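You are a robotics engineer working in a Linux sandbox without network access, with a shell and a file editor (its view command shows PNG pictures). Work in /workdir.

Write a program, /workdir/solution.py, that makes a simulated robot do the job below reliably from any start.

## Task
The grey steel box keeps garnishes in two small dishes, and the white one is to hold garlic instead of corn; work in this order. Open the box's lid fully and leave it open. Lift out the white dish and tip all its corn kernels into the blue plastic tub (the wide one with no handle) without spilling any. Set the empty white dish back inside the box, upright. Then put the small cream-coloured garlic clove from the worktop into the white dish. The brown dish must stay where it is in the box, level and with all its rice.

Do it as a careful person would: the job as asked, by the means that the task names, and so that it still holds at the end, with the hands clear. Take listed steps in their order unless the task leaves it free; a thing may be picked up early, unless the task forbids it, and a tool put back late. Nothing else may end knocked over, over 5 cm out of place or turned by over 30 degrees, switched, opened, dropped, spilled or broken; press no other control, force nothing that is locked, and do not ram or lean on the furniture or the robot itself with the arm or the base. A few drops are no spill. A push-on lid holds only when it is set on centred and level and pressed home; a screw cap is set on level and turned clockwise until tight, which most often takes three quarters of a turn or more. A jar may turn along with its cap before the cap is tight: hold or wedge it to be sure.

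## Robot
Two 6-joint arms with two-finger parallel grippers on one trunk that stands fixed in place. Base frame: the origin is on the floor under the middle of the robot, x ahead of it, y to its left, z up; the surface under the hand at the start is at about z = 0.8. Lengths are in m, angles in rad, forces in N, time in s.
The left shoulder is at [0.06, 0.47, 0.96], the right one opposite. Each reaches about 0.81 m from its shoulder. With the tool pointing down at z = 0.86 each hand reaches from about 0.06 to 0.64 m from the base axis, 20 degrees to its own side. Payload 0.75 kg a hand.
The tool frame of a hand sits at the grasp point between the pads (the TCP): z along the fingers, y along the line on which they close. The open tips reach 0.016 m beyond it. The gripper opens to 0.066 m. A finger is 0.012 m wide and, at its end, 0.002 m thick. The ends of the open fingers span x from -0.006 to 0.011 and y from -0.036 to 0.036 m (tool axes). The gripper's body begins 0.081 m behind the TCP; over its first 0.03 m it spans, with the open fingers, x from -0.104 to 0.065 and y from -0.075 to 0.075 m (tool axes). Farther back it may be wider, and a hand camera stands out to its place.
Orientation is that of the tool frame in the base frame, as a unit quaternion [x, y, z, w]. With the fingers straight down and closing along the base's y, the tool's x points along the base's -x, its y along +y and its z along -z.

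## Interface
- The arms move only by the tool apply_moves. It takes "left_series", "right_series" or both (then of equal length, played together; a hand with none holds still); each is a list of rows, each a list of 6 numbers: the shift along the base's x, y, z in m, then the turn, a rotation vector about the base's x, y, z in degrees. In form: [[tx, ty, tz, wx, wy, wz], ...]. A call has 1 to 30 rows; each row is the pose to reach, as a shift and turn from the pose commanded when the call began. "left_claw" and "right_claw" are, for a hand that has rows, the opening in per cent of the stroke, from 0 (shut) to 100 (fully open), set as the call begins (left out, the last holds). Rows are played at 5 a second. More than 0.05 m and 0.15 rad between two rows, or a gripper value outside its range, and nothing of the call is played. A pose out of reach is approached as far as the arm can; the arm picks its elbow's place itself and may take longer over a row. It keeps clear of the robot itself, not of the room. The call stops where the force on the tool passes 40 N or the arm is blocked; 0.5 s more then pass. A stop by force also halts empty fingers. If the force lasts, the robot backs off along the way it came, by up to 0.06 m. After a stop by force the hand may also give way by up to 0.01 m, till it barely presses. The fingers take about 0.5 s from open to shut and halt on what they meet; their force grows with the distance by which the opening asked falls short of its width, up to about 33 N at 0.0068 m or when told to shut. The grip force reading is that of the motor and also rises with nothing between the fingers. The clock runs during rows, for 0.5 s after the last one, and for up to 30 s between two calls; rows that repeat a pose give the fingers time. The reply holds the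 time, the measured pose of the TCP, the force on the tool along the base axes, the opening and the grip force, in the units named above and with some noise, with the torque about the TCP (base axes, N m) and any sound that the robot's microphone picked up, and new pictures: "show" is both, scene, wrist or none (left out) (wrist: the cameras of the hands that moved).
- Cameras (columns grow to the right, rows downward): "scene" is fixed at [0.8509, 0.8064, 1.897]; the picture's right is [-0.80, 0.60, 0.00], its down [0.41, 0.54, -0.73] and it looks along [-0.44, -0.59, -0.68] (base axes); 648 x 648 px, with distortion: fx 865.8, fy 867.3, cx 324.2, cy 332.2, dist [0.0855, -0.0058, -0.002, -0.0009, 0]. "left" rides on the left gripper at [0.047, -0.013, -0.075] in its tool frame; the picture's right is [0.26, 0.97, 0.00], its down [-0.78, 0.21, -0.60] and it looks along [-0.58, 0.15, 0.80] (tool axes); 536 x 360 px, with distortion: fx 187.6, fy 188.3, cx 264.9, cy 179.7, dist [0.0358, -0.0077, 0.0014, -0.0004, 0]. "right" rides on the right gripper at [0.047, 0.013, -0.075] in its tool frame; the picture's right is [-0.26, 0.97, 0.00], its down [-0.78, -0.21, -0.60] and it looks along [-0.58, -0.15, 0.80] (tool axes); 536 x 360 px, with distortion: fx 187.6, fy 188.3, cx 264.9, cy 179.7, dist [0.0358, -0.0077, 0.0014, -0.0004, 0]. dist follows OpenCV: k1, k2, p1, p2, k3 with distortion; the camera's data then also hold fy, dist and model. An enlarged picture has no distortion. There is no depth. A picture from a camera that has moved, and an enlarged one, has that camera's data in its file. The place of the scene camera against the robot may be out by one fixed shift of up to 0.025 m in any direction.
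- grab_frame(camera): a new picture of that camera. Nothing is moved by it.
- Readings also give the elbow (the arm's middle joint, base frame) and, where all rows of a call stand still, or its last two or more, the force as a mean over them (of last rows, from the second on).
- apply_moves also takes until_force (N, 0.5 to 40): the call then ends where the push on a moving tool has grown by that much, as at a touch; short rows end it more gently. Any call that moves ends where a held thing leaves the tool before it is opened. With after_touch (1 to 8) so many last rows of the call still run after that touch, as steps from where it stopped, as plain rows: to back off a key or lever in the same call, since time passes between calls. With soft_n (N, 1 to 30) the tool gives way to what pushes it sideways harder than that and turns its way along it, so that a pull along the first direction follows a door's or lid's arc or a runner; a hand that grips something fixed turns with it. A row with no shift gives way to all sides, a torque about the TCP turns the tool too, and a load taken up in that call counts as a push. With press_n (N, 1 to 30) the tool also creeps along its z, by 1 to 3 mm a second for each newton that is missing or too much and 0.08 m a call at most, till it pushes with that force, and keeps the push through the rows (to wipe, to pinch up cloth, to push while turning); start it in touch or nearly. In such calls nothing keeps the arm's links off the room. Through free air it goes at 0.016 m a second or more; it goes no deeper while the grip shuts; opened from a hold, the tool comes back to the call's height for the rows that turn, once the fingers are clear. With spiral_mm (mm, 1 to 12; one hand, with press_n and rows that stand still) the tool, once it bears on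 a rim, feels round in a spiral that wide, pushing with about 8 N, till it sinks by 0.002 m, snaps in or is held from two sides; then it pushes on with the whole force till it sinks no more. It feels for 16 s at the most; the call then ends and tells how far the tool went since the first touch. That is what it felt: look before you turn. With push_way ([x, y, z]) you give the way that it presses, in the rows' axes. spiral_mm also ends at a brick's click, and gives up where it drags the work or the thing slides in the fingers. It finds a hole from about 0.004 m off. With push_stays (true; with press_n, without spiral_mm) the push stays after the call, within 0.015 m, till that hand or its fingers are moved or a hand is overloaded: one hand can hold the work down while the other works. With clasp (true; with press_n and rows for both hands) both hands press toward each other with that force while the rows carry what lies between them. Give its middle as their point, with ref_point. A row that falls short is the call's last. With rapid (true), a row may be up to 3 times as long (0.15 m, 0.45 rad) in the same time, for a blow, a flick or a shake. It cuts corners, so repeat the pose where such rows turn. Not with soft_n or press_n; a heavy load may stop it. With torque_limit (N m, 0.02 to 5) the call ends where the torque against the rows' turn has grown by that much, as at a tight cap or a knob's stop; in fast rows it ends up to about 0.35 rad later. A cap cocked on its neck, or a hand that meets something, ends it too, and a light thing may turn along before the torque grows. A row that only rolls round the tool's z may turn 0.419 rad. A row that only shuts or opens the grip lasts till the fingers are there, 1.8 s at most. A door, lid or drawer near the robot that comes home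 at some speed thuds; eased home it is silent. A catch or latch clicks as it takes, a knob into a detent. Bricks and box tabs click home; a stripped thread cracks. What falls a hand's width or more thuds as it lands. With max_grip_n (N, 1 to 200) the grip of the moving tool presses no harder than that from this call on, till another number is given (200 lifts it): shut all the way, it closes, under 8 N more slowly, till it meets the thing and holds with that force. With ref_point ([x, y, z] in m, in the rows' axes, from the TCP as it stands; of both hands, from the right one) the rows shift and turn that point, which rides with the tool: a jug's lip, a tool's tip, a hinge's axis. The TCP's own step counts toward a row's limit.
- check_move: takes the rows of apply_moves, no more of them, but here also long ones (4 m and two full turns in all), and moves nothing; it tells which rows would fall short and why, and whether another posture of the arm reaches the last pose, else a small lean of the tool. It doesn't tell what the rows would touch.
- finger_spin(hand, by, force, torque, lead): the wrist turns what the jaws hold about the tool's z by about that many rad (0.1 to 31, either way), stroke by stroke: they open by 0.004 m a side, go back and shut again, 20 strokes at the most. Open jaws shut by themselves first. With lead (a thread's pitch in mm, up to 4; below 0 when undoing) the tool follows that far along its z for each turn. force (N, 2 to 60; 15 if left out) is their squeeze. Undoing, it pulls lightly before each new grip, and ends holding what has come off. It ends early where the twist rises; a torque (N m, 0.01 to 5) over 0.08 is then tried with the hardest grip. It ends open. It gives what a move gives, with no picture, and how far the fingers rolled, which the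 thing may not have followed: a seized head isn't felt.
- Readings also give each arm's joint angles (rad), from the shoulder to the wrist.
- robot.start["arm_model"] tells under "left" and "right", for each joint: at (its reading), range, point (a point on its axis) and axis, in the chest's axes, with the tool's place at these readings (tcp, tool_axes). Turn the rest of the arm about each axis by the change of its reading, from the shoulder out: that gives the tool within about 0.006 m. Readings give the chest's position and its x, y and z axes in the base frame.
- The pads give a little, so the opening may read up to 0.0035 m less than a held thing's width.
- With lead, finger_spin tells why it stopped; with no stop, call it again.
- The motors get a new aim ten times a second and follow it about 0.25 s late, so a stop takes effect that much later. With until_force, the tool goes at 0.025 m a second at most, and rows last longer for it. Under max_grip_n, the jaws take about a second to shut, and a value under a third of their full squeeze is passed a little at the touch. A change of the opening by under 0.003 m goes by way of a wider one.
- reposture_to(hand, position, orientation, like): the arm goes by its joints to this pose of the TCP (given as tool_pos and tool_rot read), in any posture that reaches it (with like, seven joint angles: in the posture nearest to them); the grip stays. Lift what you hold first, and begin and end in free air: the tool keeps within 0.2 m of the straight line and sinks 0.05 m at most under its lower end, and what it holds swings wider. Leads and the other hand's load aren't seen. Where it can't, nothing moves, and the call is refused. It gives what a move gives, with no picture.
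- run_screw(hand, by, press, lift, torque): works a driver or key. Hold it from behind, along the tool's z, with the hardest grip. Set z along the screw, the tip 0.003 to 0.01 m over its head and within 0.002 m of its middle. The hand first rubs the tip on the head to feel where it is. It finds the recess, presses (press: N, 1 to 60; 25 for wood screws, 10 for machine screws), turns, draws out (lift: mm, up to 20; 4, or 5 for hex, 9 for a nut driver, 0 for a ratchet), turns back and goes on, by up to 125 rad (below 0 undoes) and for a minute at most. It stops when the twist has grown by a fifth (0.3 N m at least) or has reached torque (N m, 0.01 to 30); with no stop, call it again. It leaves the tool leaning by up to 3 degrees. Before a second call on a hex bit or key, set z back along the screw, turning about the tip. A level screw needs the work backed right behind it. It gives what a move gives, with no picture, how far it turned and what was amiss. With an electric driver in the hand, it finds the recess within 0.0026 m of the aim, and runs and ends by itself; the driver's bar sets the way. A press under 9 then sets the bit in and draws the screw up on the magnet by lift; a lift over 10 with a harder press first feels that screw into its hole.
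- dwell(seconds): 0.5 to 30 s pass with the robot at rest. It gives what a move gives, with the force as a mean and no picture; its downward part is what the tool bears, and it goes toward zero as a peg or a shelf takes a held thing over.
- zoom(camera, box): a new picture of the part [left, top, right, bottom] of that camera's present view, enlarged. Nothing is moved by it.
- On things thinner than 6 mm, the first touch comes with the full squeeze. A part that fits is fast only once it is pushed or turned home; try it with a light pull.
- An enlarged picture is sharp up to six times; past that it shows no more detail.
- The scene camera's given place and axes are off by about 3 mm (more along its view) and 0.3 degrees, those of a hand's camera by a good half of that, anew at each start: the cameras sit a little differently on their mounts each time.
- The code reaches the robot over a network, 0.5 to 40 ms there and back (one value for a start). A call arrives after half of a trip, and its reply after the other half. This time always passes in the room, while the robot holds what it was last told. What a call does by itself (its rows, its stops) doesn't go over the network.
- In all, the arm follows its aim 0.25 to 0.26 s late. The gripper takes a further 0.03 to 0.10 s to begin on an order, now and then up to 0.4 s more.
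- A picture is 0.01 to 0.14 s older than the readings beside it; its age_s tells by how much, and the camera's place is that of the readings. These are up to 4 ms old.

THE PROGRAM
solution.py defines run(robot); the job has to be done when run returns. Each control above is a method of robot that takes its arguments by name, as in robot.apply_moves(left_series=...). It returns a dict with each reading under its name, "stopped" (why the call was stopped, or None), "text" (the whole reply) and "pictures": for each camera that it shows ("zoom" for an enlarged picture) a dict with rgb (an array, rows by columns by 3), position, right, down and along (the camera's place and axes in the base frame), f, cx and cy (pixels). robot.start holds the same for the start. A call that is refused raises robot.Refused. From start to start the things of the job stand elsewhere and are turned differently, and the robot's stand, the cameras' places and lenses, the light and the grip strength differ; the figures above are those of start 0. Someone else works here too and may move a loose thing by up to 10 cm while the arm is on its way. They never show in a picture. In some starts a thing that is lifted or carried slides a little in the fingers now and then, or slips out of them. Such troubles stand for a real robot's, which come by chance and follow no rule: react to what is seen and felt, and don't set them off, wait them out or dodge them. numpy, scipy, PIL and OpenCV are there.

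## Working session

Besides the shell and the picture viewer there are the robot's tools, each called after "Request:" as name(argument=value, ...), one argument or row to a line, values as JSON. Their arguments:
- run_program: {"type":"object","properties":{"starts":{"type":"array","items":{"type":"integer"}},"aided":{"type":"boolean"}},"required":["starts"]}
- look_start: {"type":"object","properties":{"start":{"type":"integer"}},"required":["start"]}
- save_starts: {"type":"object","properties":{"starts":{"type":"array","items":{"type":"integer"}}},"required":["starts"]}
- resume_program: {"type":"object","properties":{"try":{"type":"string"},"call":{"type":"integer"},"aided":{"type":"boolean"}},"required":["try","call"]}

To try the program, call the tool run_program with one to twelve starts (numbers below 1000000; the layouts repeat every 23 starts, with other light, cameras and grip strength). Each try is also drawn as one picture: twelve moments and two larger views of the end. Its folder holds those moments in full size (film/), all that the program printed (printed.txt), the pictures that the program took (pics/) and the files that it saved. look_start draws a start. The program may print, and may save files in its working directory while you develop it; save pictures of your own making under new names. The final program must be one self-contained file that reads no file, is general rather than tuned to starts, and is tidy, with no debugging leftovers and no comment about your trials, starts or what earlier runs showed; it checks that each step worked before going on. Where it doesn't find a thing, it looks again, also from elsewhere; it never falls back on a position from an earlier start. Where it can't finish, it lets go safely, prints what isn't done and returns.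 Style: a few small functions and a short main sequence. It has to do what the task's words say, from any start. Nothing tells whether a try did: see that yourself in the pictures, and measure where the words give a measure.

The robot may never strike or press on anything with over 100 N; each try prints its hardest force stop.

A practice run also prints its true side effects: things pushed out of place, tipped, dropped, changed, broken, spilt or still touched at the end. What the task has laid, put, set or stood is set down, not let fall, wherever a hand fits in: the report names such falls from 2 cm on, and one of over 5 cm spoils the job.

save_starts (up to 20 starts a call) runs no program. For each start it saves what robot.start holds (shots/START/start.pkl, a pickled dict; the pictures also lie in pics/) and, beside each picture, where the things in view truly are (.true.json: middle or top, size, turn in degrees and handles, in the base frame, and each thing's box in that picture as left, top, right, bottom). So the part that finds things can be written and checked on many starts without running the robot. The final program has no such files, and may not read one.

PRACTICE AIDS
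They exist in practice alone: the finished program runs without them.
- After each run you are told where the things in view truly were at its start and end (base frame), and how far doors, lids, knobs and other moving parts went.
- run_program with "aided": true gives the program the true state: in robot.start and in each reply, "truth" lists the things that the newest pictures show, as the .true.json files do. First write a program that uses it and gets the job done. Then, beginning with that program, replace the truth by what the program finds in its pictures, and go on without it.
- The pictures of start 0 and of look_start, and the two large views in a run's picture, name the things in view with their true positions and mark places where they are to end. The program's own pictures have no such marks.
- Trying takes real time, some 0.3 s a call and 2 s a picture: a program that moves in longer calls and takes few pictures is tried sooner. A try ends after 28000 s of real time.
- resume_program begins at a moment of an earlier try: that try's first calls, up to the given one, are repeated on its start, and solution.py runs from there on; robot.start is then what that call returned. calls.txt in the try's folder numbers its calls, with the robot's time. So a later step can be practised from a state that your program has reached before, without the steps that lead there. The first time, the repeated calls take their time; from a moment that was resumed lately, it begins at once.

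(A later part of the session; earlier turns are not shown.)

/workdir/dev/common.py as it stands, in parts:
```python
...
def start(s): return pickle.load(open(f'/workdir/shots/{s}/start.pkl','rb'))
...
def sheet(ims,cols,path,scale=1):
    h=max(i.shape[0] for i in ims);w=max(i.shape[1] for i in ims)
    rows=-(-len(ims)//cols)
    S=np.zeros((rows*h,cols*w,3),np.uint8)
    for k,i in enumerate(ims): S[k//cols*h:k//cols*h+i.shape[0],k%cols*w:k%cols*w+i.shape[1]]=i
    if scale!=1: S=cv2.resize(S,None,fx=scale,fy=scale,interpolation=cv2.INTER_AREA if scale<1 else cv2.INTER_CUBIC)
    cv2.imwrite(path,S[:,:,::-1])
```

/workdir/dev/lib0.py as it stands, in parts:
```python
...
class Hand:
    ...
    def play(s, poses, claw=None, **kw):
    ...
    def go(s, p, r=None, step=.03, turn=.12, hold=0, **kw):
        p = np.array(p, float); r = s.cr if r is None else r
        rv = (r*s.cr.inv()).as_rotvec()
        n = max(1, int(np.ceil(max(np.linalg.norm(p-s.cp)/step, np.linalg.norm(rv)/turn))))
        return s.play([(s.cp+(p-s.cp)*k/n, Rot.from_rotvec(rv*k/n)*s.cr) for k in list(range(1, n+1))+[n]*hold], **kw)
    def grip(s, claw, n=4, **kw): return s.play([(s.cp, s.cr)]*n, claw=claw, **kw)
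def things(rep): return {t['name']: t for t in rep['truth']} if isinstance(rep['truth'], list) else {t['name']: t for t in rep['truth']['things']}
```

```bash
cd /workdir/runs/004_start1 && ls . pics film && cut -c1-330 printed.txt | grep -v '^left_\|^right_\|^chest' | head -50; cat calls.txt | cut -c1-200
```

```text
.:
calls.txt
film
film.png
pics
printed.txt
solution.py

film:
00_0s.png
01_6s.png
02_6s.png
03_8s.png
04_10s.png
05_12s.png
06_12s.png
07_14s.png
08_17s.png
09_20s.png
10_20s.png
11_20s.png

pics:
000_left.json
000_left.png
000_right.json
000_right.png
000_scene.json
000_scene.png
002_right.json
002_right.png
002_scene.json
002_scene.png
003_right.json
003_right.png
004_zoom.json
004_zoom.png
005_right.json
005_right.png
005_scene.json
005_scene.png
006_right.json
006_right.png
006_scene.json
006_scene.png
007_right.json
007_right.png
007_scene.json
007_scene.png
008_right.json
008_right.png
008_scene.json
008_scene.png
009_right.json
009_right.png
009_scene.json
009_scene.png
010_right.json
010_right.png
010_scene.json
010_scene.png
/workdir/runs/004_start1 ['.link', 'solution.py', 'printed.txt', 'pics'] True 2
[{'name': 'cash box lid', 'centre': [0.429, -0.12, 0.873], 'handles': [[0.39, -0.12, 0.906]], 'moves': 'turns', 'axis': [0.0, 1.0, 0.0], 'pivot': [0.52, -0.12, 0.865], 'now': -0.0, 'shut_open': [0.0, 100.0]}, {'name': 'plastic tub', 'centre': [0.337, 0.235, 0.845], 'size': [0.134, 0.131, 0.09], 'yaw
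left t 2.4 cmd [0.3  0.35 1.13] err [ 1.1 -1.1  3.4] rot [-0.5  0.6  0. ] F [11.1 -7.2 10.4] w 0.0659 0.1 None
right t 5.7 cmd [ 0.39  -0.12   1.056] err [-3.6 -3.6 -0.4] rot [-0.5  1.5 -0.3] F [-16.1 -16.3  -9.1] w 0.066 0.1 None
right t 7.1 cmd [ 0.39  -0.12   0.966] err [-1.1 -1.5 -0.5] rot [-0.2  1.4 -0.3] F [7.6 9.  5.1] w 0.066 0.1 None
t: 7.1
right joints allow a turn about the tool's z of: [3.665, -2.269]
2.01 times; it has an f, cx and cy of its own {'position': array([ 0.377 , -0.1684,  1.0405]), 'right': array([-0.9648,  0.2622,  0.0201]), 'down': array([0.2235, 0.7775, 0.5879]), 'along': array([ 0.1386,  0.5717, -0.8087]), 'f': 377.0, 'cx': 257.8, 'cy': 237.1, 'age_s': 0.038, 'rgb': (357, 536, 3)}
right t 8.4 cmd [ 0.39 -0.12  0.91] err [-1.1 -2.2  6. ] rot [ 0.2  0.8 -0.3] F [4.3 4.1 7.5] w 0.066 0.0 None
right t 10.2 cmd [ 0.39 -0.12  0.91] err [-1.3 -2.3  2.7] rot [ 0.2  1.2 -0.3] F [-0.2  0.3  5.2] w 0.0076 33.2 None
right t 12.1 cmd [ 0.4132 -0.12    0.9517] err [-8.0309 -2.7    -3.7488] rot [-0.5  1.9 -0.3] F [-19.4 -16.1  -6.9] w 0.0076 33.0 None
{'name': 'cash box lid', 'centre': [0.434, -0.121, 0.898], 'handles': [[0.405, -0.121, 0.94]], 'moves': 'turns', 'axis': [-0.01, 1.0, 0.0], 'pivot': [0.519, -0.12, 0.865], 'now': 16.0, 'shut_open': [0.0, 100.0]}
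right t 14.1 cmd [ 0.4599 -0.12    0.9887] err [-7.2959  0.5    -0.7437] rot [-0.1  1.9  0.2] F [-25.7 -18.6  -8.1] w 0.0076 32.7 None
{'name': 'cash box lid', 'centre': [0.462, -0.118, 0.929], 'handles': [[0.452, -0.118, 0.979]], 'moves': 'turns', 'axis': [-0.03, 1.0, 0.0], 'pivot': [0.527, -0.116, 0.865], 'now': 39.4, 'shut_open': [0.0, 100.0]}
right t 17.3 cmd [ 0.4599 -0.12    0.9887] err [-7.0959  0.3    -0.4437] rot [-0.2  1.8  0.2] F [-9.6 -9.  -6.1] w 0.0294 0.0 None
{'name': 'cash box lid', 'centre': [0.437, -0.118, 0.873], 'handles': [[0.397, -0.119, 0.906]], 'moves': 'turns', 'axis': [-0.03, 1.0, 0.0], 'pivot': [0.527, -0.116, 0.865], 'now': -0.0, 'shut_open': [0.0, 100.0]}
right t 20.1 cmd [ 0.4599 -0.12    0.9887] err [-6.9959  0.3     0.0563] rot [-0.2  1.7  0.2] F [-10.6  -8.4  -5.3] w 0.0658 0.0 None
{'cash box lid': {'name': 'cash box lid', 'centre': [0.437, -0.118, 0.873], 'handles': [[0.397, -0.119, 0.906]], 'moves': 'turns', 'axis': [-0.03, 1.0, 0.0], 'pivot': [0.527, -0.116, 0.865], 'now': -0.0, 'shut_open': [0.0, 100.0]}, 'plastic tub': {'name': 'plastic tub', 'centre': [0.337, 0.235, 0.845], 'size': [0.134, 0.131, 0.0
t: 20.1
right joints allow a turn about the tool's z of: [3.84, -2.094]
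1 2.4 s apply_moves
2 5.7 s apply_moves
3 7.1 s apply_moves
4 7.1 s zoom
5 8.4 s apply_moves
6 10.2 s apply_moves
7 12.1 s apply_moves
8 14.1 s apply_moves
9 17.3 s apply_moves
10 20.1 s apply_moves
```

View /workdir/runs/004_start1/film.png

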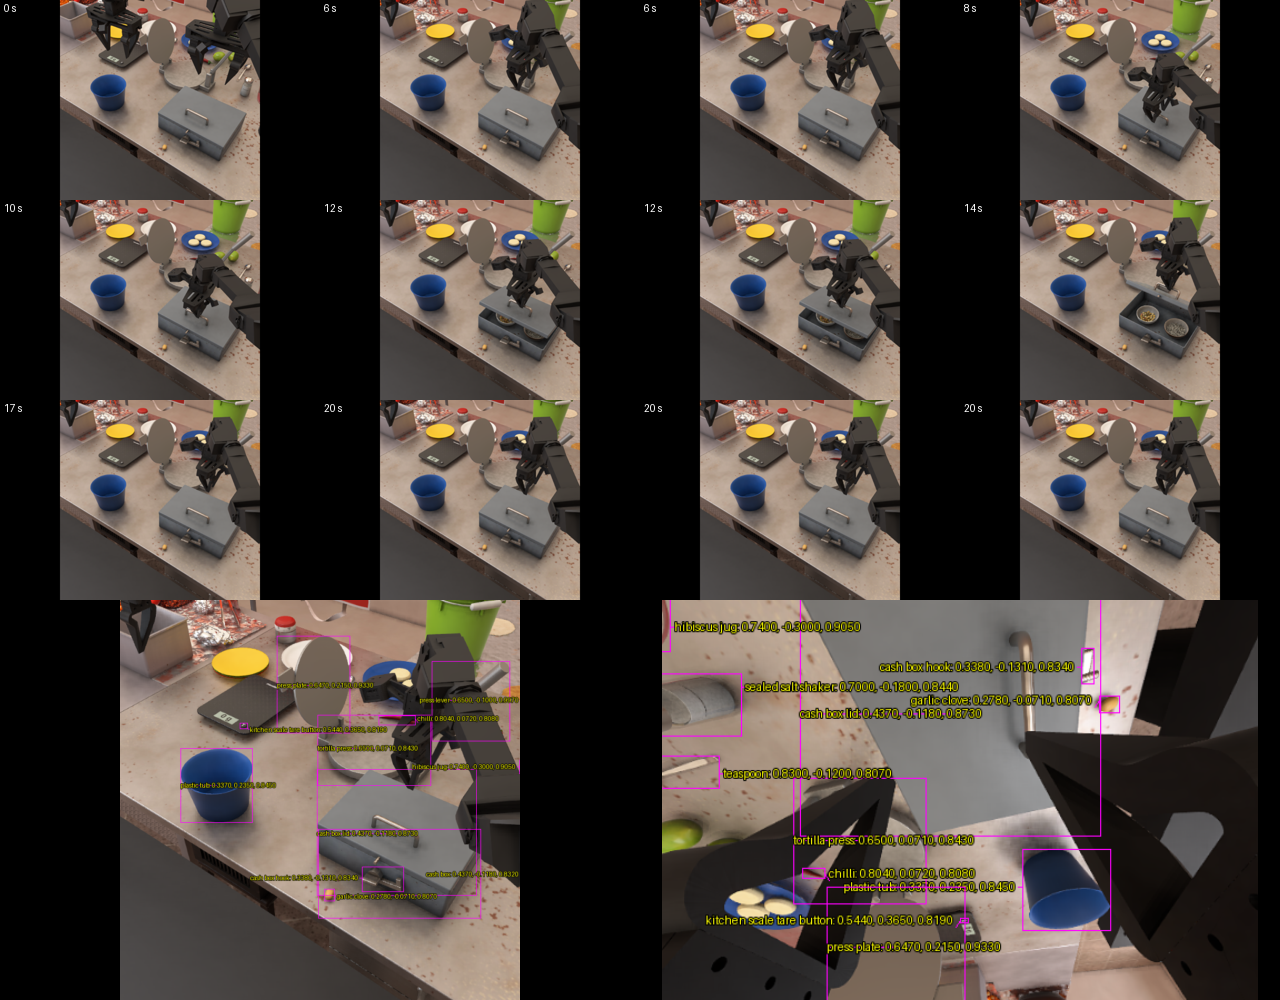

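```bash
cd /workdir/dev && cat > show.py <<'E'
import sys
from common import *
# show.py out cols scale files...
ims=[cv2.imread(f)[:,:,::-1].copy() for f in sys.argv[4:]]
for i,f in zip(ims,sys.argv[4:]): cv2.putText(i,f.split('/')[-1][:-4],(4,16),0,.55,(0,255,0),1,cv2.LINE_AA)
sheet(ims,int(sys.argv[2]),sys.argv[1],float(sys.argv[3]))
E
P=../runs/004_start1/pics; python3 show.py /tmp/a.png 3 1 $P/002_right.png $P/003_right.png $P/004_zoom.png $P/005_right.png $P/006_right.png $P/008_right.png; python3 - <<'E'
import cv2
a=cv2.imread('/workdir/runs/004_start1/pics/008_scene.png')[150:560,280:648]
b=cv2.imread('/workdir/runs/004_start1/pics/006_scene.png')[150:560,280:648]
cv2.imwrite('/tmp/b.png',cv2.resize(cv2.hconcat([a,b]),None,fx=2,fy=2,interpolation=cv2.INTER_CUBIC))
E
```

```text
(no output)
```

View /tmp/a.png

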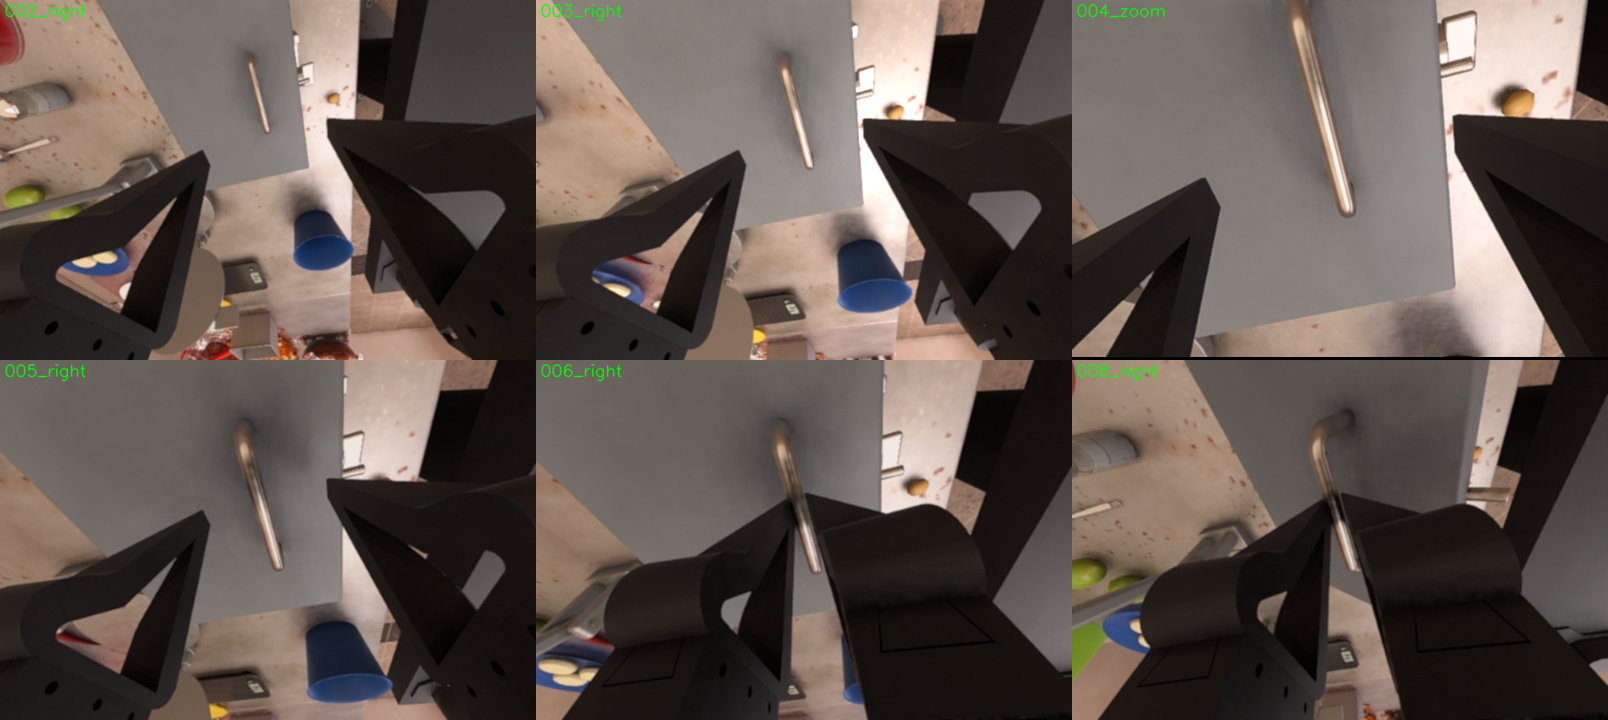

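View /tmp/b.png

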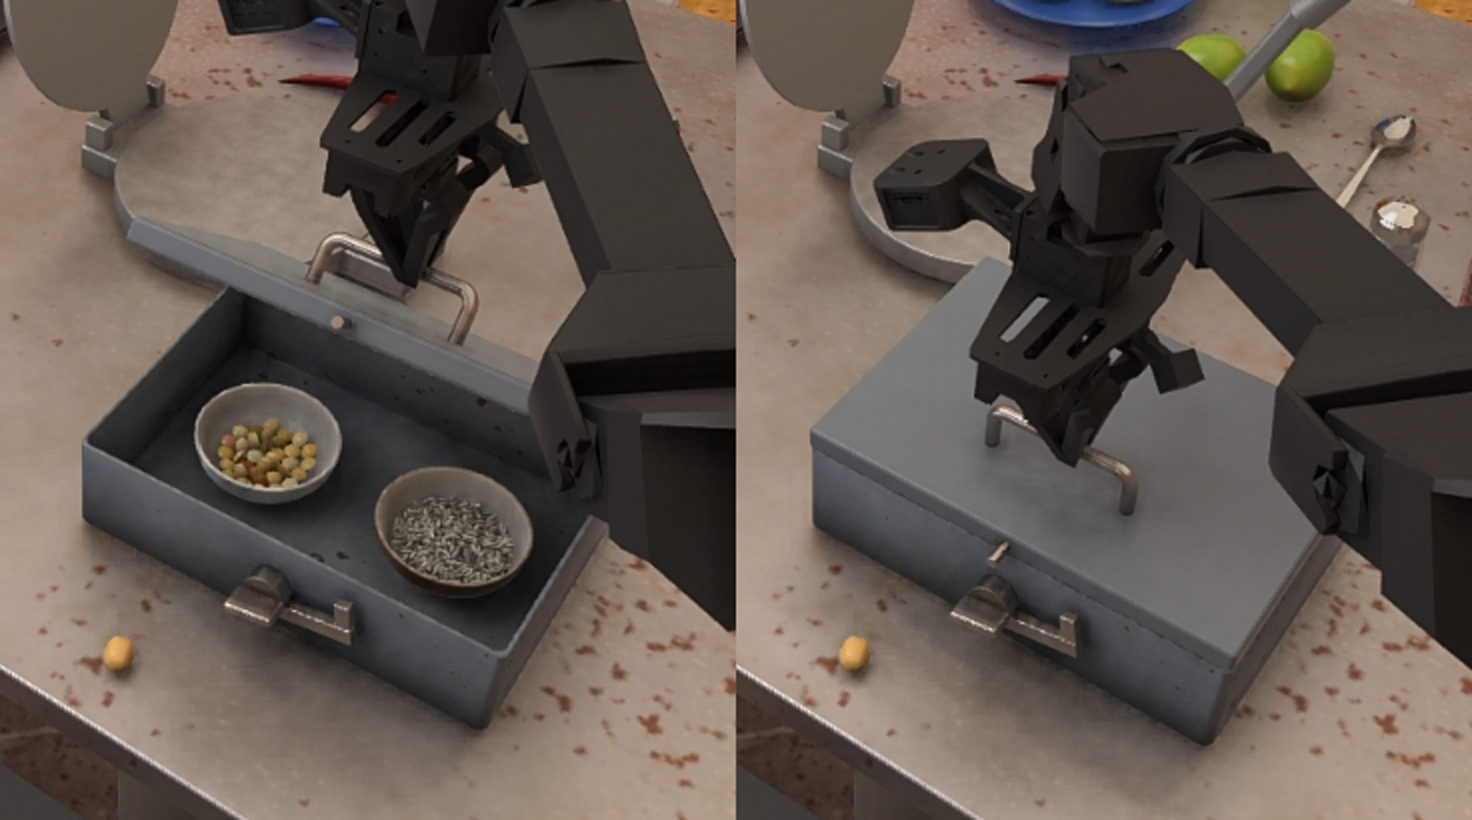

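```bash
cd /workdir/dev && cat > kin.py <<'E'
from common import *
from scipy.optimize import least_squares
np.set_printoptions(precision=3,suppress=True,linewidth=160)
M=start(0)['arm_model']
J=[0,1,3,4,5,6]
def fk(side,q,M=M,pts=False):
    m=M[side];R=np.eye(3);t=np.zeros(3);P=[]
    for j,a in zip(J,q):
        P.append(R@np.array(m['point'][j])+t+[0,0,.96])
        ax=np.array(m['axis'][j]);ax=ax/np.linalg.norm(ax);p=np.array(m['point'][j])
        Rj=Rot.from_rotvec(ax*(a-m['at'][j])).as_matrix()
        t=t+R@(p-Rj@p);R=R@Rj
    out=R@np.array(m['tcp'])+t+[0,0,.96],Rot.from_matrix(R@np.array(m['tool_axes']).T)
    return out+(P,) if pts else out
def ik(side,p,r,q0=None):
    m=M[side];lo,hi=np.array(m['range'])[J].T
    if q0 is None:q0=np.array([.8,.3,1.,0,1.6,0.8])
    def f(q):
        a,b=fk(side,q);return np.r_[a-p,.2*(b*r.inv()).as_rotvec(),1e-4*(q-q0)]
    s=least_squares(f,np.clip(q0,lo+1e-3,hi-1e-3),bounds=(lo,hi));return s.x,np.linalg.norm(s.fun[:6])
DOWN = Rot.from_quat([0, 1, 0, 0])
def RZ(a): return Rot.from_euler('z', a, degrees=True)
def RY(a): return Rot.from_euler('y', a, degrees=True)
def RX(a): return Rot.from_euler('x', a, degrees=True)
def aim(heading,lean,roll=0): return RZ(heading)*RY(-lean)*DOWN*RZ(roll)
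if __name__=='__main__':
  for s in range(0,23,4):
    st=start(s);print([(c,p['f'],p['cx'],p['cy'],p['dist'],p['rgb'].shape) for c,p in st['pictures'].items() if c=='left'])
    p=st['pictures']['left'];r=Rot.from_quat(st['left_tool_rot']);print(r.inv().apply(p['position']-st['left_tool_pos']),r.inv().apply(p['along']))
  for bx,by in[(.43,-.17),(.43,-.02),(.48,-.12)]:
    piv=np.array([bx+.09,by,.865])
    for a in(0,45):
        q,e=ik('right',piv+RY(a).apply([-.13,0,.041]),aim(90,25));print('R',bx,by,a,np.degrees(q).round(),round(e,4))
    for hd,ln in[(-45,50),(-25,55)]:
      q=None
      for a in(28,60,92):
        q,e=ik('left',piv+RY(a).apply([-.145,.085,0]),aim(hd,ln),q);print('  L',hd,ln,a,np.degrees(q).round(),round(e,4))
E
python3 kin.py
```

```text
[('left', 187.6, 264.9, 179.7, array([ 0.036, -0.008,  0.001, -0.   ,  0.   ]), (360, 536, 3))]
[ 0.047 -0.012 -0.075] [-0.578  0.152  0.802]
[('left', 187.6, 264.9, 179.7, array([ 0.036, -0.008,  0.001, -0.   ,  0.   ]), (360, 536, 3))]
[ 0.048 -0.013 -0.075] [-0.578  0.154  0.801]
[('left', 187.6, 264.9, 179.7, array([ 0.036, -0.008,  0.001, -0.   ,  0.   ]), (360, 536, 3))]
[ 0.047 -0.012 -0.075] [-0.579  0.153  0.801]
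[('left', 187.6, 264.9, 179.7, array([ 0.036, -0.008,  0.001, -0.   ,  0.   ]), (360, 536, 3))]
[ 0.047 -0.013 -0.075] [-0.578  0.152  0.802]
[('left', 187.6, 264.9, 179.7, array([ 0.036, -0.008,  0.001, -0.   ,  0.   ]), (360, 536, 3))]
[ 0.048 -0.013 -0.075] [-0.578  0.154  0.801]
[('left', 187.6, 264.9, 179.7, array([ 0.036, -0.008,  0.001, -0.   ,  0.   ]), (360, 536, 3))]
[ 0.047 -0.013 -0.075] [-0.576  0.154  0.803]
R 0.43 -0.17 0 [ 33.  15. 105.  28.  50. -73.] 0.0
R 0.43 -0.17 45 [ 29.  20.  81.  23.  69. -68.] 0.0
  L -45 50 28 [ 63.  35.  77. -36.  24.  46.] 0.0
  L -45 50 60 [ 58.  38.  61. -18.  34.  23.] 0.0
  L -45 50 92 [51. 53. 28. -6. 49.  8.] 0.0
  L -25 55 28 [ 69.  40.  70. -60.  42.  81.] 0.0
  L -25 55 60 [ 64.  42.  56. -47.  45.  61.] 0.0
  L -25 55 92 [ 57.  57.  23. -32.  54.  40.] 0.0
R 0.43 -0.02 0 [ 48.  32.  77.  20.  54. -52.] 0.0
R 0.43 -0.02 45 [ 43.  41.  46.  19.  77. -49.] 0.0
  L -45 50 28 [ 53.  14. 112. -54.   8.  59.] 0.0
  L -45 50 60 [47. 14. 99. -5. 17.  5.] 0.0
  L -45 50 92 [ 40.  23.  81.   9.  26. -12.] 0.0
  L -25 55 28 [ 61.  17. 110. -83.  29. 105.] 0.0
  L -25 55 60 [ 55.  16.  99. -61.  27.  76.] 0.0
  L -25 55 92 [ 47.  24.  83. -42.  27.  52.] 0.0
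R 0.48 -0.12 0 [ 35.  26.  86.  25.  55. -67.] 0.0
R 0.48 -0.12 45 [ 31.  35.  56.  22.  77. -62.] 0.0
  L -45 50 28 [ 55.  32.  82. -26.  18.  32.] 0.0
  L -45 50 60 [50. 35. 65. -8. 30. 10.] 0.0
  L -45 50 92 [44. 51. 32.  1. 47. -1.] 0.0
  L -25 55 28 [ 62.  35.  79. -63.  34.  81.] 0.0
  L -25 55 60 [ 56.  37.  64. -45.  37.  58.] 0.0
  L -25 55 92 [ 50.  51.  35. -29.  46.  36.] 0.0
```

```bash
cd /workdir && cat >> dev/lib0.py <<'E'
def aim(heading,lean,roll=0): return RZ(heading)*RY(-lean)*DOWN*RZ(roll)
class Rec:
    def __init__(s, robot):
        s.r = robot; s.log = [('start', {}, robot.start)]; s.start = robot.start; s.Refused = robot.Refused
    def __getattr__(s, n):
        def f(**k):
            rep = getattr(s.r, n)(**k); s.log.append((n, k, rep)); return rep
        return f
    def save(s):
        out = []
        for n, k, rep in s.log:
            rep = dict(rep); rep['pictures'] = {c: {a: b for a, b in p.items() if a != 'rgb'} for c, p in (rep.get('pictures') or {}).items()}
            out.append((n, k, rep))
        pickle.dump(out, open('log.pkl', 'wb'))
def run(robot):
    robot = Rec(robot)
    try: main(robot)
    finally: robot.save()
E
cat > dev/e2.py <<'E'
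def open_lid(L, R, T):
    h = np.array(T['cash box lid']['handles'][0]); piv = np.array(T['cash box lid']['pivot'])
    r = aim(90, 25); back = -r.apply([0, 0, 1])
    R.go(h+back*.06, r, show='wrist', claw=100)
    R.go(h+back*.004, r, step=.015, claw=60)
    R.grip(0, n=5, max_grip_n=15)
    off = R.cp-h
    def at(a): return piv+RY(a).apply(h-piv)+off
    rep = R.play([(at(a), r) for a in np.linspace(0, 45, 13)[1:]], show='scene')
    print(things(rep)['cash box lid'])
    rl = aim(-28, 57)
    def tip(a): return piv+RY(a).apply([-.14, .08, 0])
    L.go(tip(30)+[-.08, .06, .1], rl, claw=0)
    L.go(tip(30)+[-.05, .02, .01], rl)
    rep = L.go(tip(30), rl, step=.015, show='both')
    rep = L.go(tip(34), rl, step=.015, show='scene')
    print(things(rep)['cash box lid'])
    rep = R.grip(35, show='scene')
    print(things(rep)['cash box lid'])
    R.go(R.cp+[0.01, -.02, .05], step=.02)
    rep = R.go([.3, -.35, 1.13], aim(45, 0), show='scene')
    print(things(rep)['cash box lid'])
    rep = L.play([(tip(a), rl) for a in np.linspace(34, 90, 16)[1:]], show='both')
    print(things(rep)['cash box lid'], rep['text'][-200:])
    rep = L.go(L.cp+[-.12, .04, .06], claw=100, show='both')
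    print(things(rep)['cash box lid'])
def main(robot):
    T = things(robot.start)
    L, R = Hand(robot, 'left'), Hand(robot, 'right')
    L.go([.3, .25, 1.13], show='wrist')
    b = np.array(T['cash box']['centre'])
    R.go([.38, -.17, 1.13], aim(0, 0), show='both')
    R.go([b[0]-.03, b[1]-.02, 1.05], aim(90, 25), show='wrist')
    open_lid(L, R, T)
    rep = L.go([b[0]-.08, b[1]+.12, 1.05], aim(-50, 25), show='wrist')
    rep = L.go([b[0]-.06, b[1]+.10, .95], aim(-50, 30), show='wrist')
    rep = L.go([b[0]-.05, b[1]+.09, .92], aim(-50, 30, 90), show='wrist')
    rep = L.go([b[0]-.05, b[1]+.09, 1.0], aim(-50, 30, 0))
    rep = L.go([.3, .25, 1.13], aim(0, 0), show='wrist')
    rep = R.go([b[0]-.03, b[1]-.06, 1.05], aim(30, 10), show='both')
    for n, t in things(rep).items():
        if 'dish' in n or 'bowl' in n or 'corn' in n or 'rice' in n or 'box' in n: print(t)
E
cat dev/lib0.py dev/e2.py > solution.py
```

```text
(no output)
```

Request:
run_program(
  starts=[1],
  aided=true,
)

```text
start 1: the program ran to its end; ended at 47 s after 22 calls; force stops 0; side effects: none; picture: runs/005_start1/film.png
truly, at the start (base frame, m): cash box lid middle [0.429, -0.12, 0.873], turned to -0.0 degrees (shut 0.0, open 100.0); plastic tub middle [0.337, 0.235, 0.845], turned -77.0 degrees; garlic clove middle [0.278, -0.071, 0.807], turned 143.0 degrees; cash box hook middle [0.331, -0.131, 0.834], turned to 80.0 degrees (shut 0.0, open 80.0); cash box middle [0.43, -0.12, 0.832], turned -90.0 degrees; press lever middle [0.65, -0.1, 0.997], turned to 115.0 degrees (shut -14.0, open 115.0); press plate middle [0.647, 0.215, 0.933], turned to 105.0 degrees (shut 0.0, open 105.0)
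truly, at the end (base frame, m): cash box lid middle [0.547, -0.116, 0.953], turned to 100.0 degrees (shut 0.0, open 100.0); dip dish middle [0.433, -0.063, 0.819], turned -89.0 degrees; plastic tub middle [0.337, 0.235, 0.845], turned -77.0 degrees; cash box top [0.434, -0.119, 0.804], turned -89.0 degrees; garlic clove middle [0.278, -0.071, 0.807], turned 143.0 degrees; dip dish middle [0.435, -0.179, 0.819], turned -89.0 degrees; cash box hook middle [0.335, -0.131, 0.834], turned to 80.0 degrees (shut 0.0, open 80.0); cash box middle [0.434, -0.119, 0.832], turned -89.0 degrees; press lever middle [0.65, -0.1, 0.997], turned to 115.0 degrees (shut -14.0, open 115.0); plastic cup middle [0.57, -0.45, 0.854], turned -90.0 degrees; hibiscus jug middle [0.74, -0.3, 0.905], turned -50.0 degrees; press plate middle [0.647, 0.215, 0.933], turned to 105.0 degrees (shut 0.0, open 105.0); kitchen scale tare button middle [0.544, 0.365, 0.819], slid to -0.0 (shut 0.0, open 0.002); tortilla press middle [0.65, 0.071, 0.843], turned -90.0 degrees
truly, parts that move: cash box lid turns from 0 (shut) to 100 (open) degrees: -0 at the start, -0 to 100 on the way, 100 at the end; cash box hook turns from 0 (shut) to 80 (open) degrees: 80 at the start, 80 to 80 on the way, 80 at the end; press lever turns from -14 (shut) to 115 (open) degrees: 115 at the start, 115 to 115 on the way, 115 at the end; press plate turns from 0 (shut) to 105 (open) degrees: 105 at the start, 105 to 105 on the way, 105 at the end; kitchen scale tare button slides from 0 (shut) to 2 (open) mm: -0 at the start, -0 to -0 on the way, -0 at the end; second utensil cabinet drawer slides from 0 (shut) to 475 (open) mm: 0 at the start, 0 to 0 on the way, 0 at the end
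 w 0.0228 0.1 None
{'name': 'cash box lid', 'centre': [0.46, -0.118, 0.93], 'handles': [[0.451, -0.118, 0.981]], 'moves': 'turns', 'axis': [-0.02, 1.0, 0.0], 'pivot': [0.524, -0.117, 0.865], 'now': 40.7, 'shut_open': [0.0, 100.0]}
left t 30.4 cmd [ 0.52  -0.04   1.005] err [-2.8  3.7 -2.4] rot [ 0.1  0.5 -1. ] F [-15.6  20.5  -3.6] w 0.0 25.7 None
{'name': 'cash box lid', 'centre': [0.536, -0.116, 0.955], 'handles': [[0.572, -0.116, 0.993]], 'moves': 'turns', 'axis': [-0.02, 1.0, 0.0], 'pivot': [0.524, -0.117, 0.865], 'now': 93.3, 'shut_open': [0.0, 100.0]} ight_elbow: [0.04, -0.4801, 1.2655]
left joints allow a turn about the tool's z of: [3.84, -2.094]
chest position: [0.0001, 0.0, 0.9601]
chest axes: [[1.0, 0.0, 0.0], [0.0, 1.0, 0.0], [0.0, 0.0, 1.0]]
left t 32.1 cmd [0.4   0.    1.065] err [  2.   -2.4 -15.3] rot [ 1.   1.  -0.7] F [ 10.5 -18.    0.6] w 0.0658 0.1 None
{'name': 'cash box lid', 'centre': [0.547, -0.116, 0.953], 'handles': [[0.586, -0.115, 0.986]], 'moves': 'turns', 'axis': [-0.02, 1.0, 0.0], 'pivot': [0.524, -0.117, 0.865], 'now': 100.0, 'shut_open': [0.0, 100.0]}
left t 33.9 cmd [0.35 0.   1.05] err [-2.1  3.6  0.5] rot [-0.6  0.6 -0.4] F [-11.1  18.3  -8.6] w 0.0658 0.0 None
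left t 35.2 cmd [ 0.37 -0.02  0.95] err [-3.6  1.6  6.9] rot [-0.5  0.8 -0.5] F [ 1.8 -3.6  7.1] w 0.0658 0.1 None
left t 38.6 cmd [ 0.38 -0.03  0.92] err [-4.1  5.8 -0.6] rot [ 1.4  2.1 -0.1] F [-12.4  17.6  -1.4] w 0.0658 0.0 None
left t 41.9 cmd [ 0.38 -0.03  1.  ] err [ -1.9   3.4 -24.4] rot [ 1.8  2.  -0.6] F [-1.7  3.  -9.5] w 0.0658 0.0 None
left t 44.6 cmd [0.3  0.25 1.13] err [ 3.8 -2.2 -2.5] rot [ 0.2  0.6 -0.5] F [ 4.6 -4.8 -1.5] w 0.0658 0.0 None
right t 46.8 cmd [ 0.4  -0.18  1.05] err [-5.  -5.6  0.6] rot [0.2 1.1 0.2] F [-11.9 -11.7  -6.4] w 0.0228 0.0 None
{'name': 'cash box lid', 'centre': [0.547, -0.116, 0.953], 'handles': [[0.586, -0.115, 0.986]], 'moves': 'turns', 'axis': [-0.02, 1.0, 0.0], 'pivot': [0.524, -0.117, 0.865], 'now': 100.0, 'shut_open': [0.0, 100.0]}
{'name': 'dip dish', 'centre': [0.435, -0.179, 0.819], 'size': [0.085, 0.083, 0.03], 'yaw': -89.0, 'tilt': 0, 'foot_top_z': [0.804, 0.834]}
{'name': 'cash box', 'centre': [0.434, -0.119, 0.832], 'size': [0.25, 0.18, 0.065], 'yaw': -89.0, 'tilt': 0, 'foot_top_z': [0.8, 0.865]}
{'name': 'cash box hook', 'centre': [0.335, -0.131, 0.834], 'handles': [[0.324, -0.121, 0.835]], 'moves': 'turns', 'axis': [1.0, 0.02, 0.0], 'pivot': [0.338, -0.121, 0.835], 'now': 80.0, 'shut_open': [0.0, 80.0]}
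```

```bash
cd /workdir/dev; P=../runs/005_start1/pics; ls $P/*.png | xargs -n1 basename | tr '\n' ' '; grep -v '^{' ../runs/005_start1/printed.txt | head -14; python3 show.py /tmp/a.png 3 1 $P/001_left.png $P/002_right.png $P/003_right.png $P/004_right.png $P/010_left.png $P/016_left.png $P/017_left.png $P/018_left.png $P/019_left.png; python3 show.py /tmp/b.png 3 .8 $P/007_scene.png $P/011_scene.png $P/015_scene.png
```

```text
000_left.png 000_right.png 000_scene.png 001_left.png 002_right.png 002_scene.png 003_right.png 004_right.png 008_scene.png 011_left.png 011_scene.png 012_scene.png 013_scene.png 015_scene.png 016_left.png 016_scene.png 017_left.png 017_scene.png 018_left.png 019_left.png 020_left.png 023_left.png 025_right.png 025_scene.png left t 1.8 cmd [0.3  0.25 1.13] err [ 1.9 -1.8  0.3] rot [0.3 0.8 0. ] F [ 11.2 -12.2  10.8] w 0.0659 0.1 None
right t 3.0 cmd [ 0.38 -0.17  1.13] err [-3.8 -1.1  0.4] rot [-0.2  0.3 -0.1] F [-17.3 -14.  -13.5] w 0.066 0.0 None
right t 6.3 cmd [ 0.4  -0.14  1.05] err [-2.1 -0.9  4.3] rot [0.2 1.  0.1] F [1.8 1.3 5.8] w 0.066 0.1 None
right t 7.7 cmd [ 0.39   -0.1454  0.9604] err [-0.8    -3.1429  6.4215] rot [0.2 0.9 0.4] F [2.9 1.9 7.6] w 0.066 0.1 None
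right t 9.0 cmd [ 0.39   -0.1217  0.9096] err [-0.3    -3.9095  5.2748] rot [0.4 1.  0.2] F [3.6 1.8 6. ] w 0.0399 0.1 None
right t 12.1 cmd [ 0.39   -0.1217  0.9096] err [ 0.1    -3.5095  2.8748] rot [ 0.2  0.9 -0.1] F [ 1.5 -1.8  6.6] w 0.0076 21.7 None
right t 15.0 cmd [ 0.4571 -0.1217  0.9895] err [-6.8675 -1.1095 -1.1405] rot [-0.1  1.7  0.1] F [-20.5 -12.2  -4.9] w 0.0076 21.8 None
left t 17.6 cmd [0.3188 0.02   1.035 ] err [-2.4564  3.2     7.4   ] rot [-0.9  0.5 -0.2] F [ 0.7 -3.7  6. ] w 0.0 25.5 None
left t 18.9 cmd [ 0.3488 -0.02    0.945 ] err [-4.2564  5.7    -0.3   ] rot [ 0.1  0.4 -0.6] F [-6.  15.   2.4] w 0.0 25.6 None
left t 20.2 cmd [ 0.3988 -0.04    0.935 ] err [-4.0564  5.6    -1.3   ] rot [-0.   0.4 -0.7] F [-9.2 15.4  2. ] w 0.0 24.7 None
left t 21.0 cmd [ 0.4039 -0.04    0.9433] err [-3.8347  5.3    -5.587 ] rot [ 0.3  0.6 -0.7] F [-7.8 13.6  0.4] w 0.0 26.0 None
right t 23.2 cmd [ 0.4571 -0.1217  0.9895] err [-5.5675 -0.9095 -0.1405] rot [-0.1  1.9  0. ] F [ 1.3  1.5 -0.4] w 0.0228 0.1 None
right t 24.3 cmd [ 0.4671 -0.1417  1.0395] err [ -3.1675  -0.6095 -11.4405] rot [-0.3  2.4  0.3] F [-11.1  -6.1  -8.8] w 0.0228 0.0 None
right t 26.8 cmd [ 0.3  -0.35  1.13] err [1.1 3.8 0. ] rot [0.9 0.8 0.4] F [10.2  5.8  8. ] w 0.0228 0.1 None[ WARN:0@0.766] global loadsave.cpp:275 findDecoder imread_('../runs/005_start1/pics/010_left.png'): can't open/read file: check file path/integrity
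Traceback (most recent call last):
  File "/workdir/dev/show.py", line 4, in <module>
    ims=[cv2.imread(f)[:,:,::-1].copy() for f in sys.argv[4:]]
         ~~~~~~~~~~~~~^^^^^^^^^^
TypeError: 'NoneType' object is not subscriptable
[ WARN:0@0.559] global loadsave.cpp:275 findDecoder imread_('../runs/005_start1/pics/007_scene.png'): can't open/read file: check file path/integrity
Traceback (most recent call last):
  File "/workdir/dev/show.py", line 4, in <module>
    ims=[cv2.imread(f)[:,:,::-1].copy() for f in sys.argv[4:]]
         ~~~~~~~~~~~~~^^^^^^^^^^
TypeError: 'NoneType' object is not subscriptable
```

View /tmp/a.png

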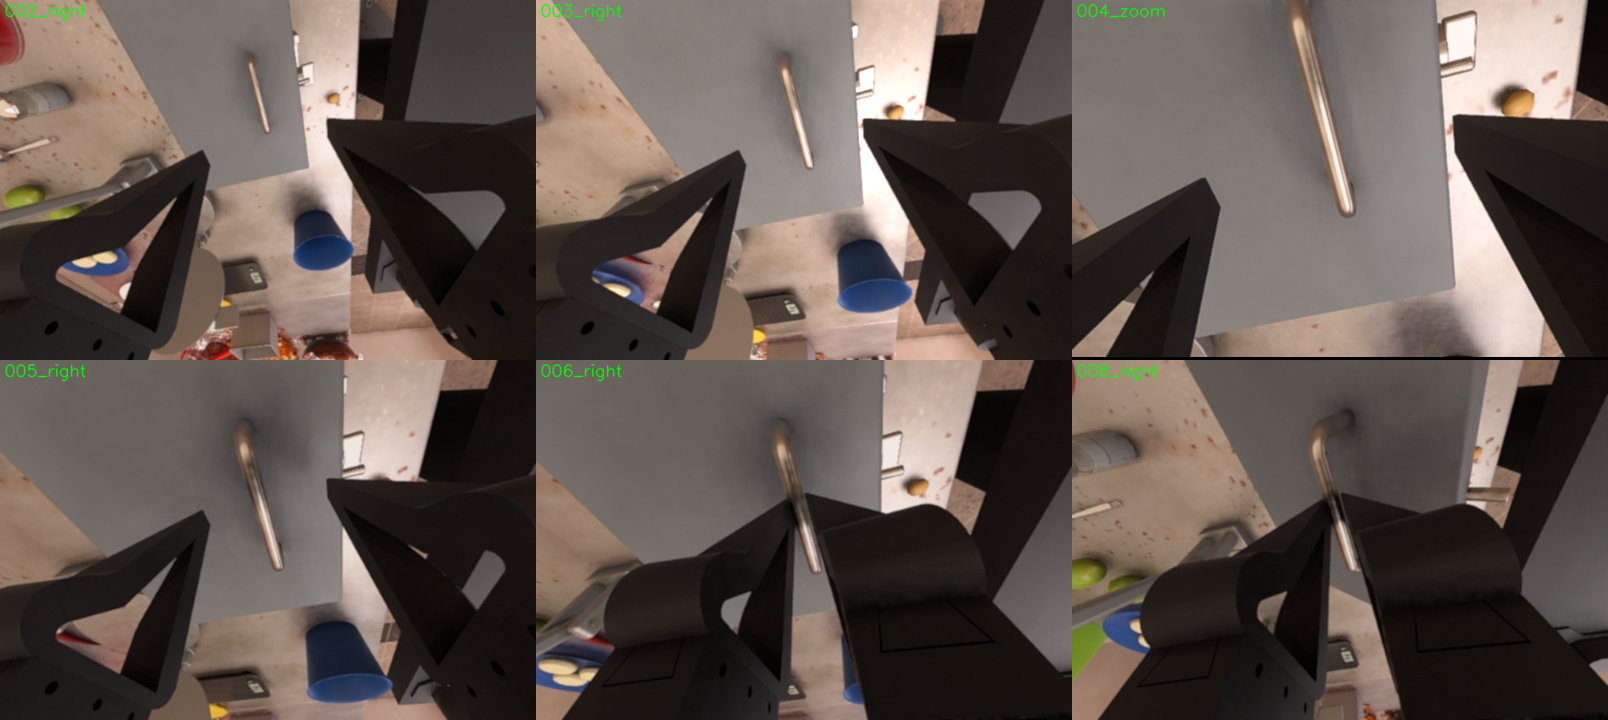

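View /tmp/b.png

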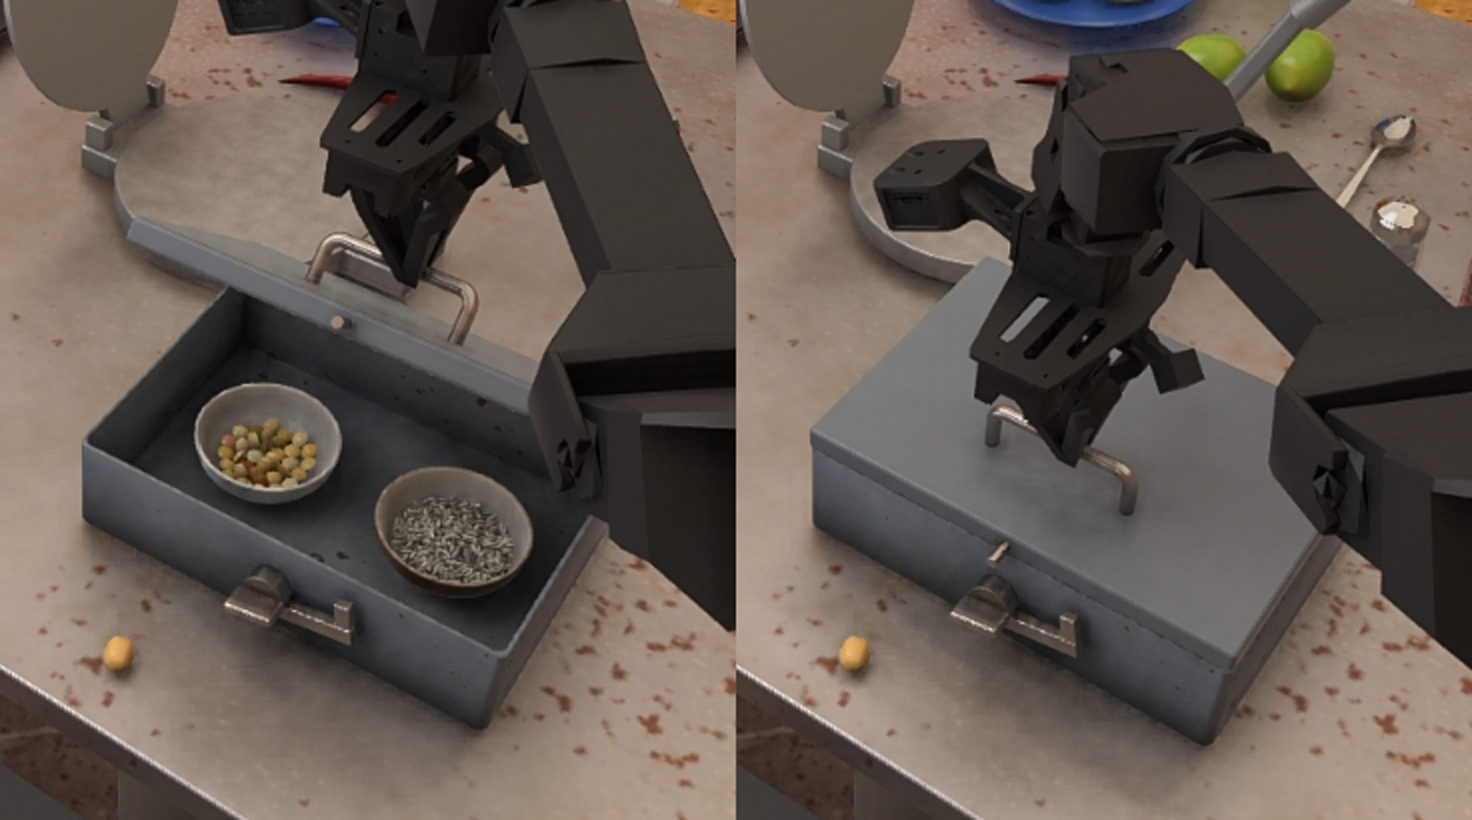

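```bash
cd /workdir/dev; P=../runs/005_start1/pics; python3 show.py /tmp/a.png 3 1 $P/001_left.png $P/002_right.png $P/003_right.png $P/004_right.png $P/011_left.png $P/017_left.png $P/018_left.png $P/019_left.png $P/020_left.png && python3 show.py /tmp/b.png 3 .7 $P/011_scene.png $P/015_scene.png $P/025_scene.png
```

```text
(no output)
```

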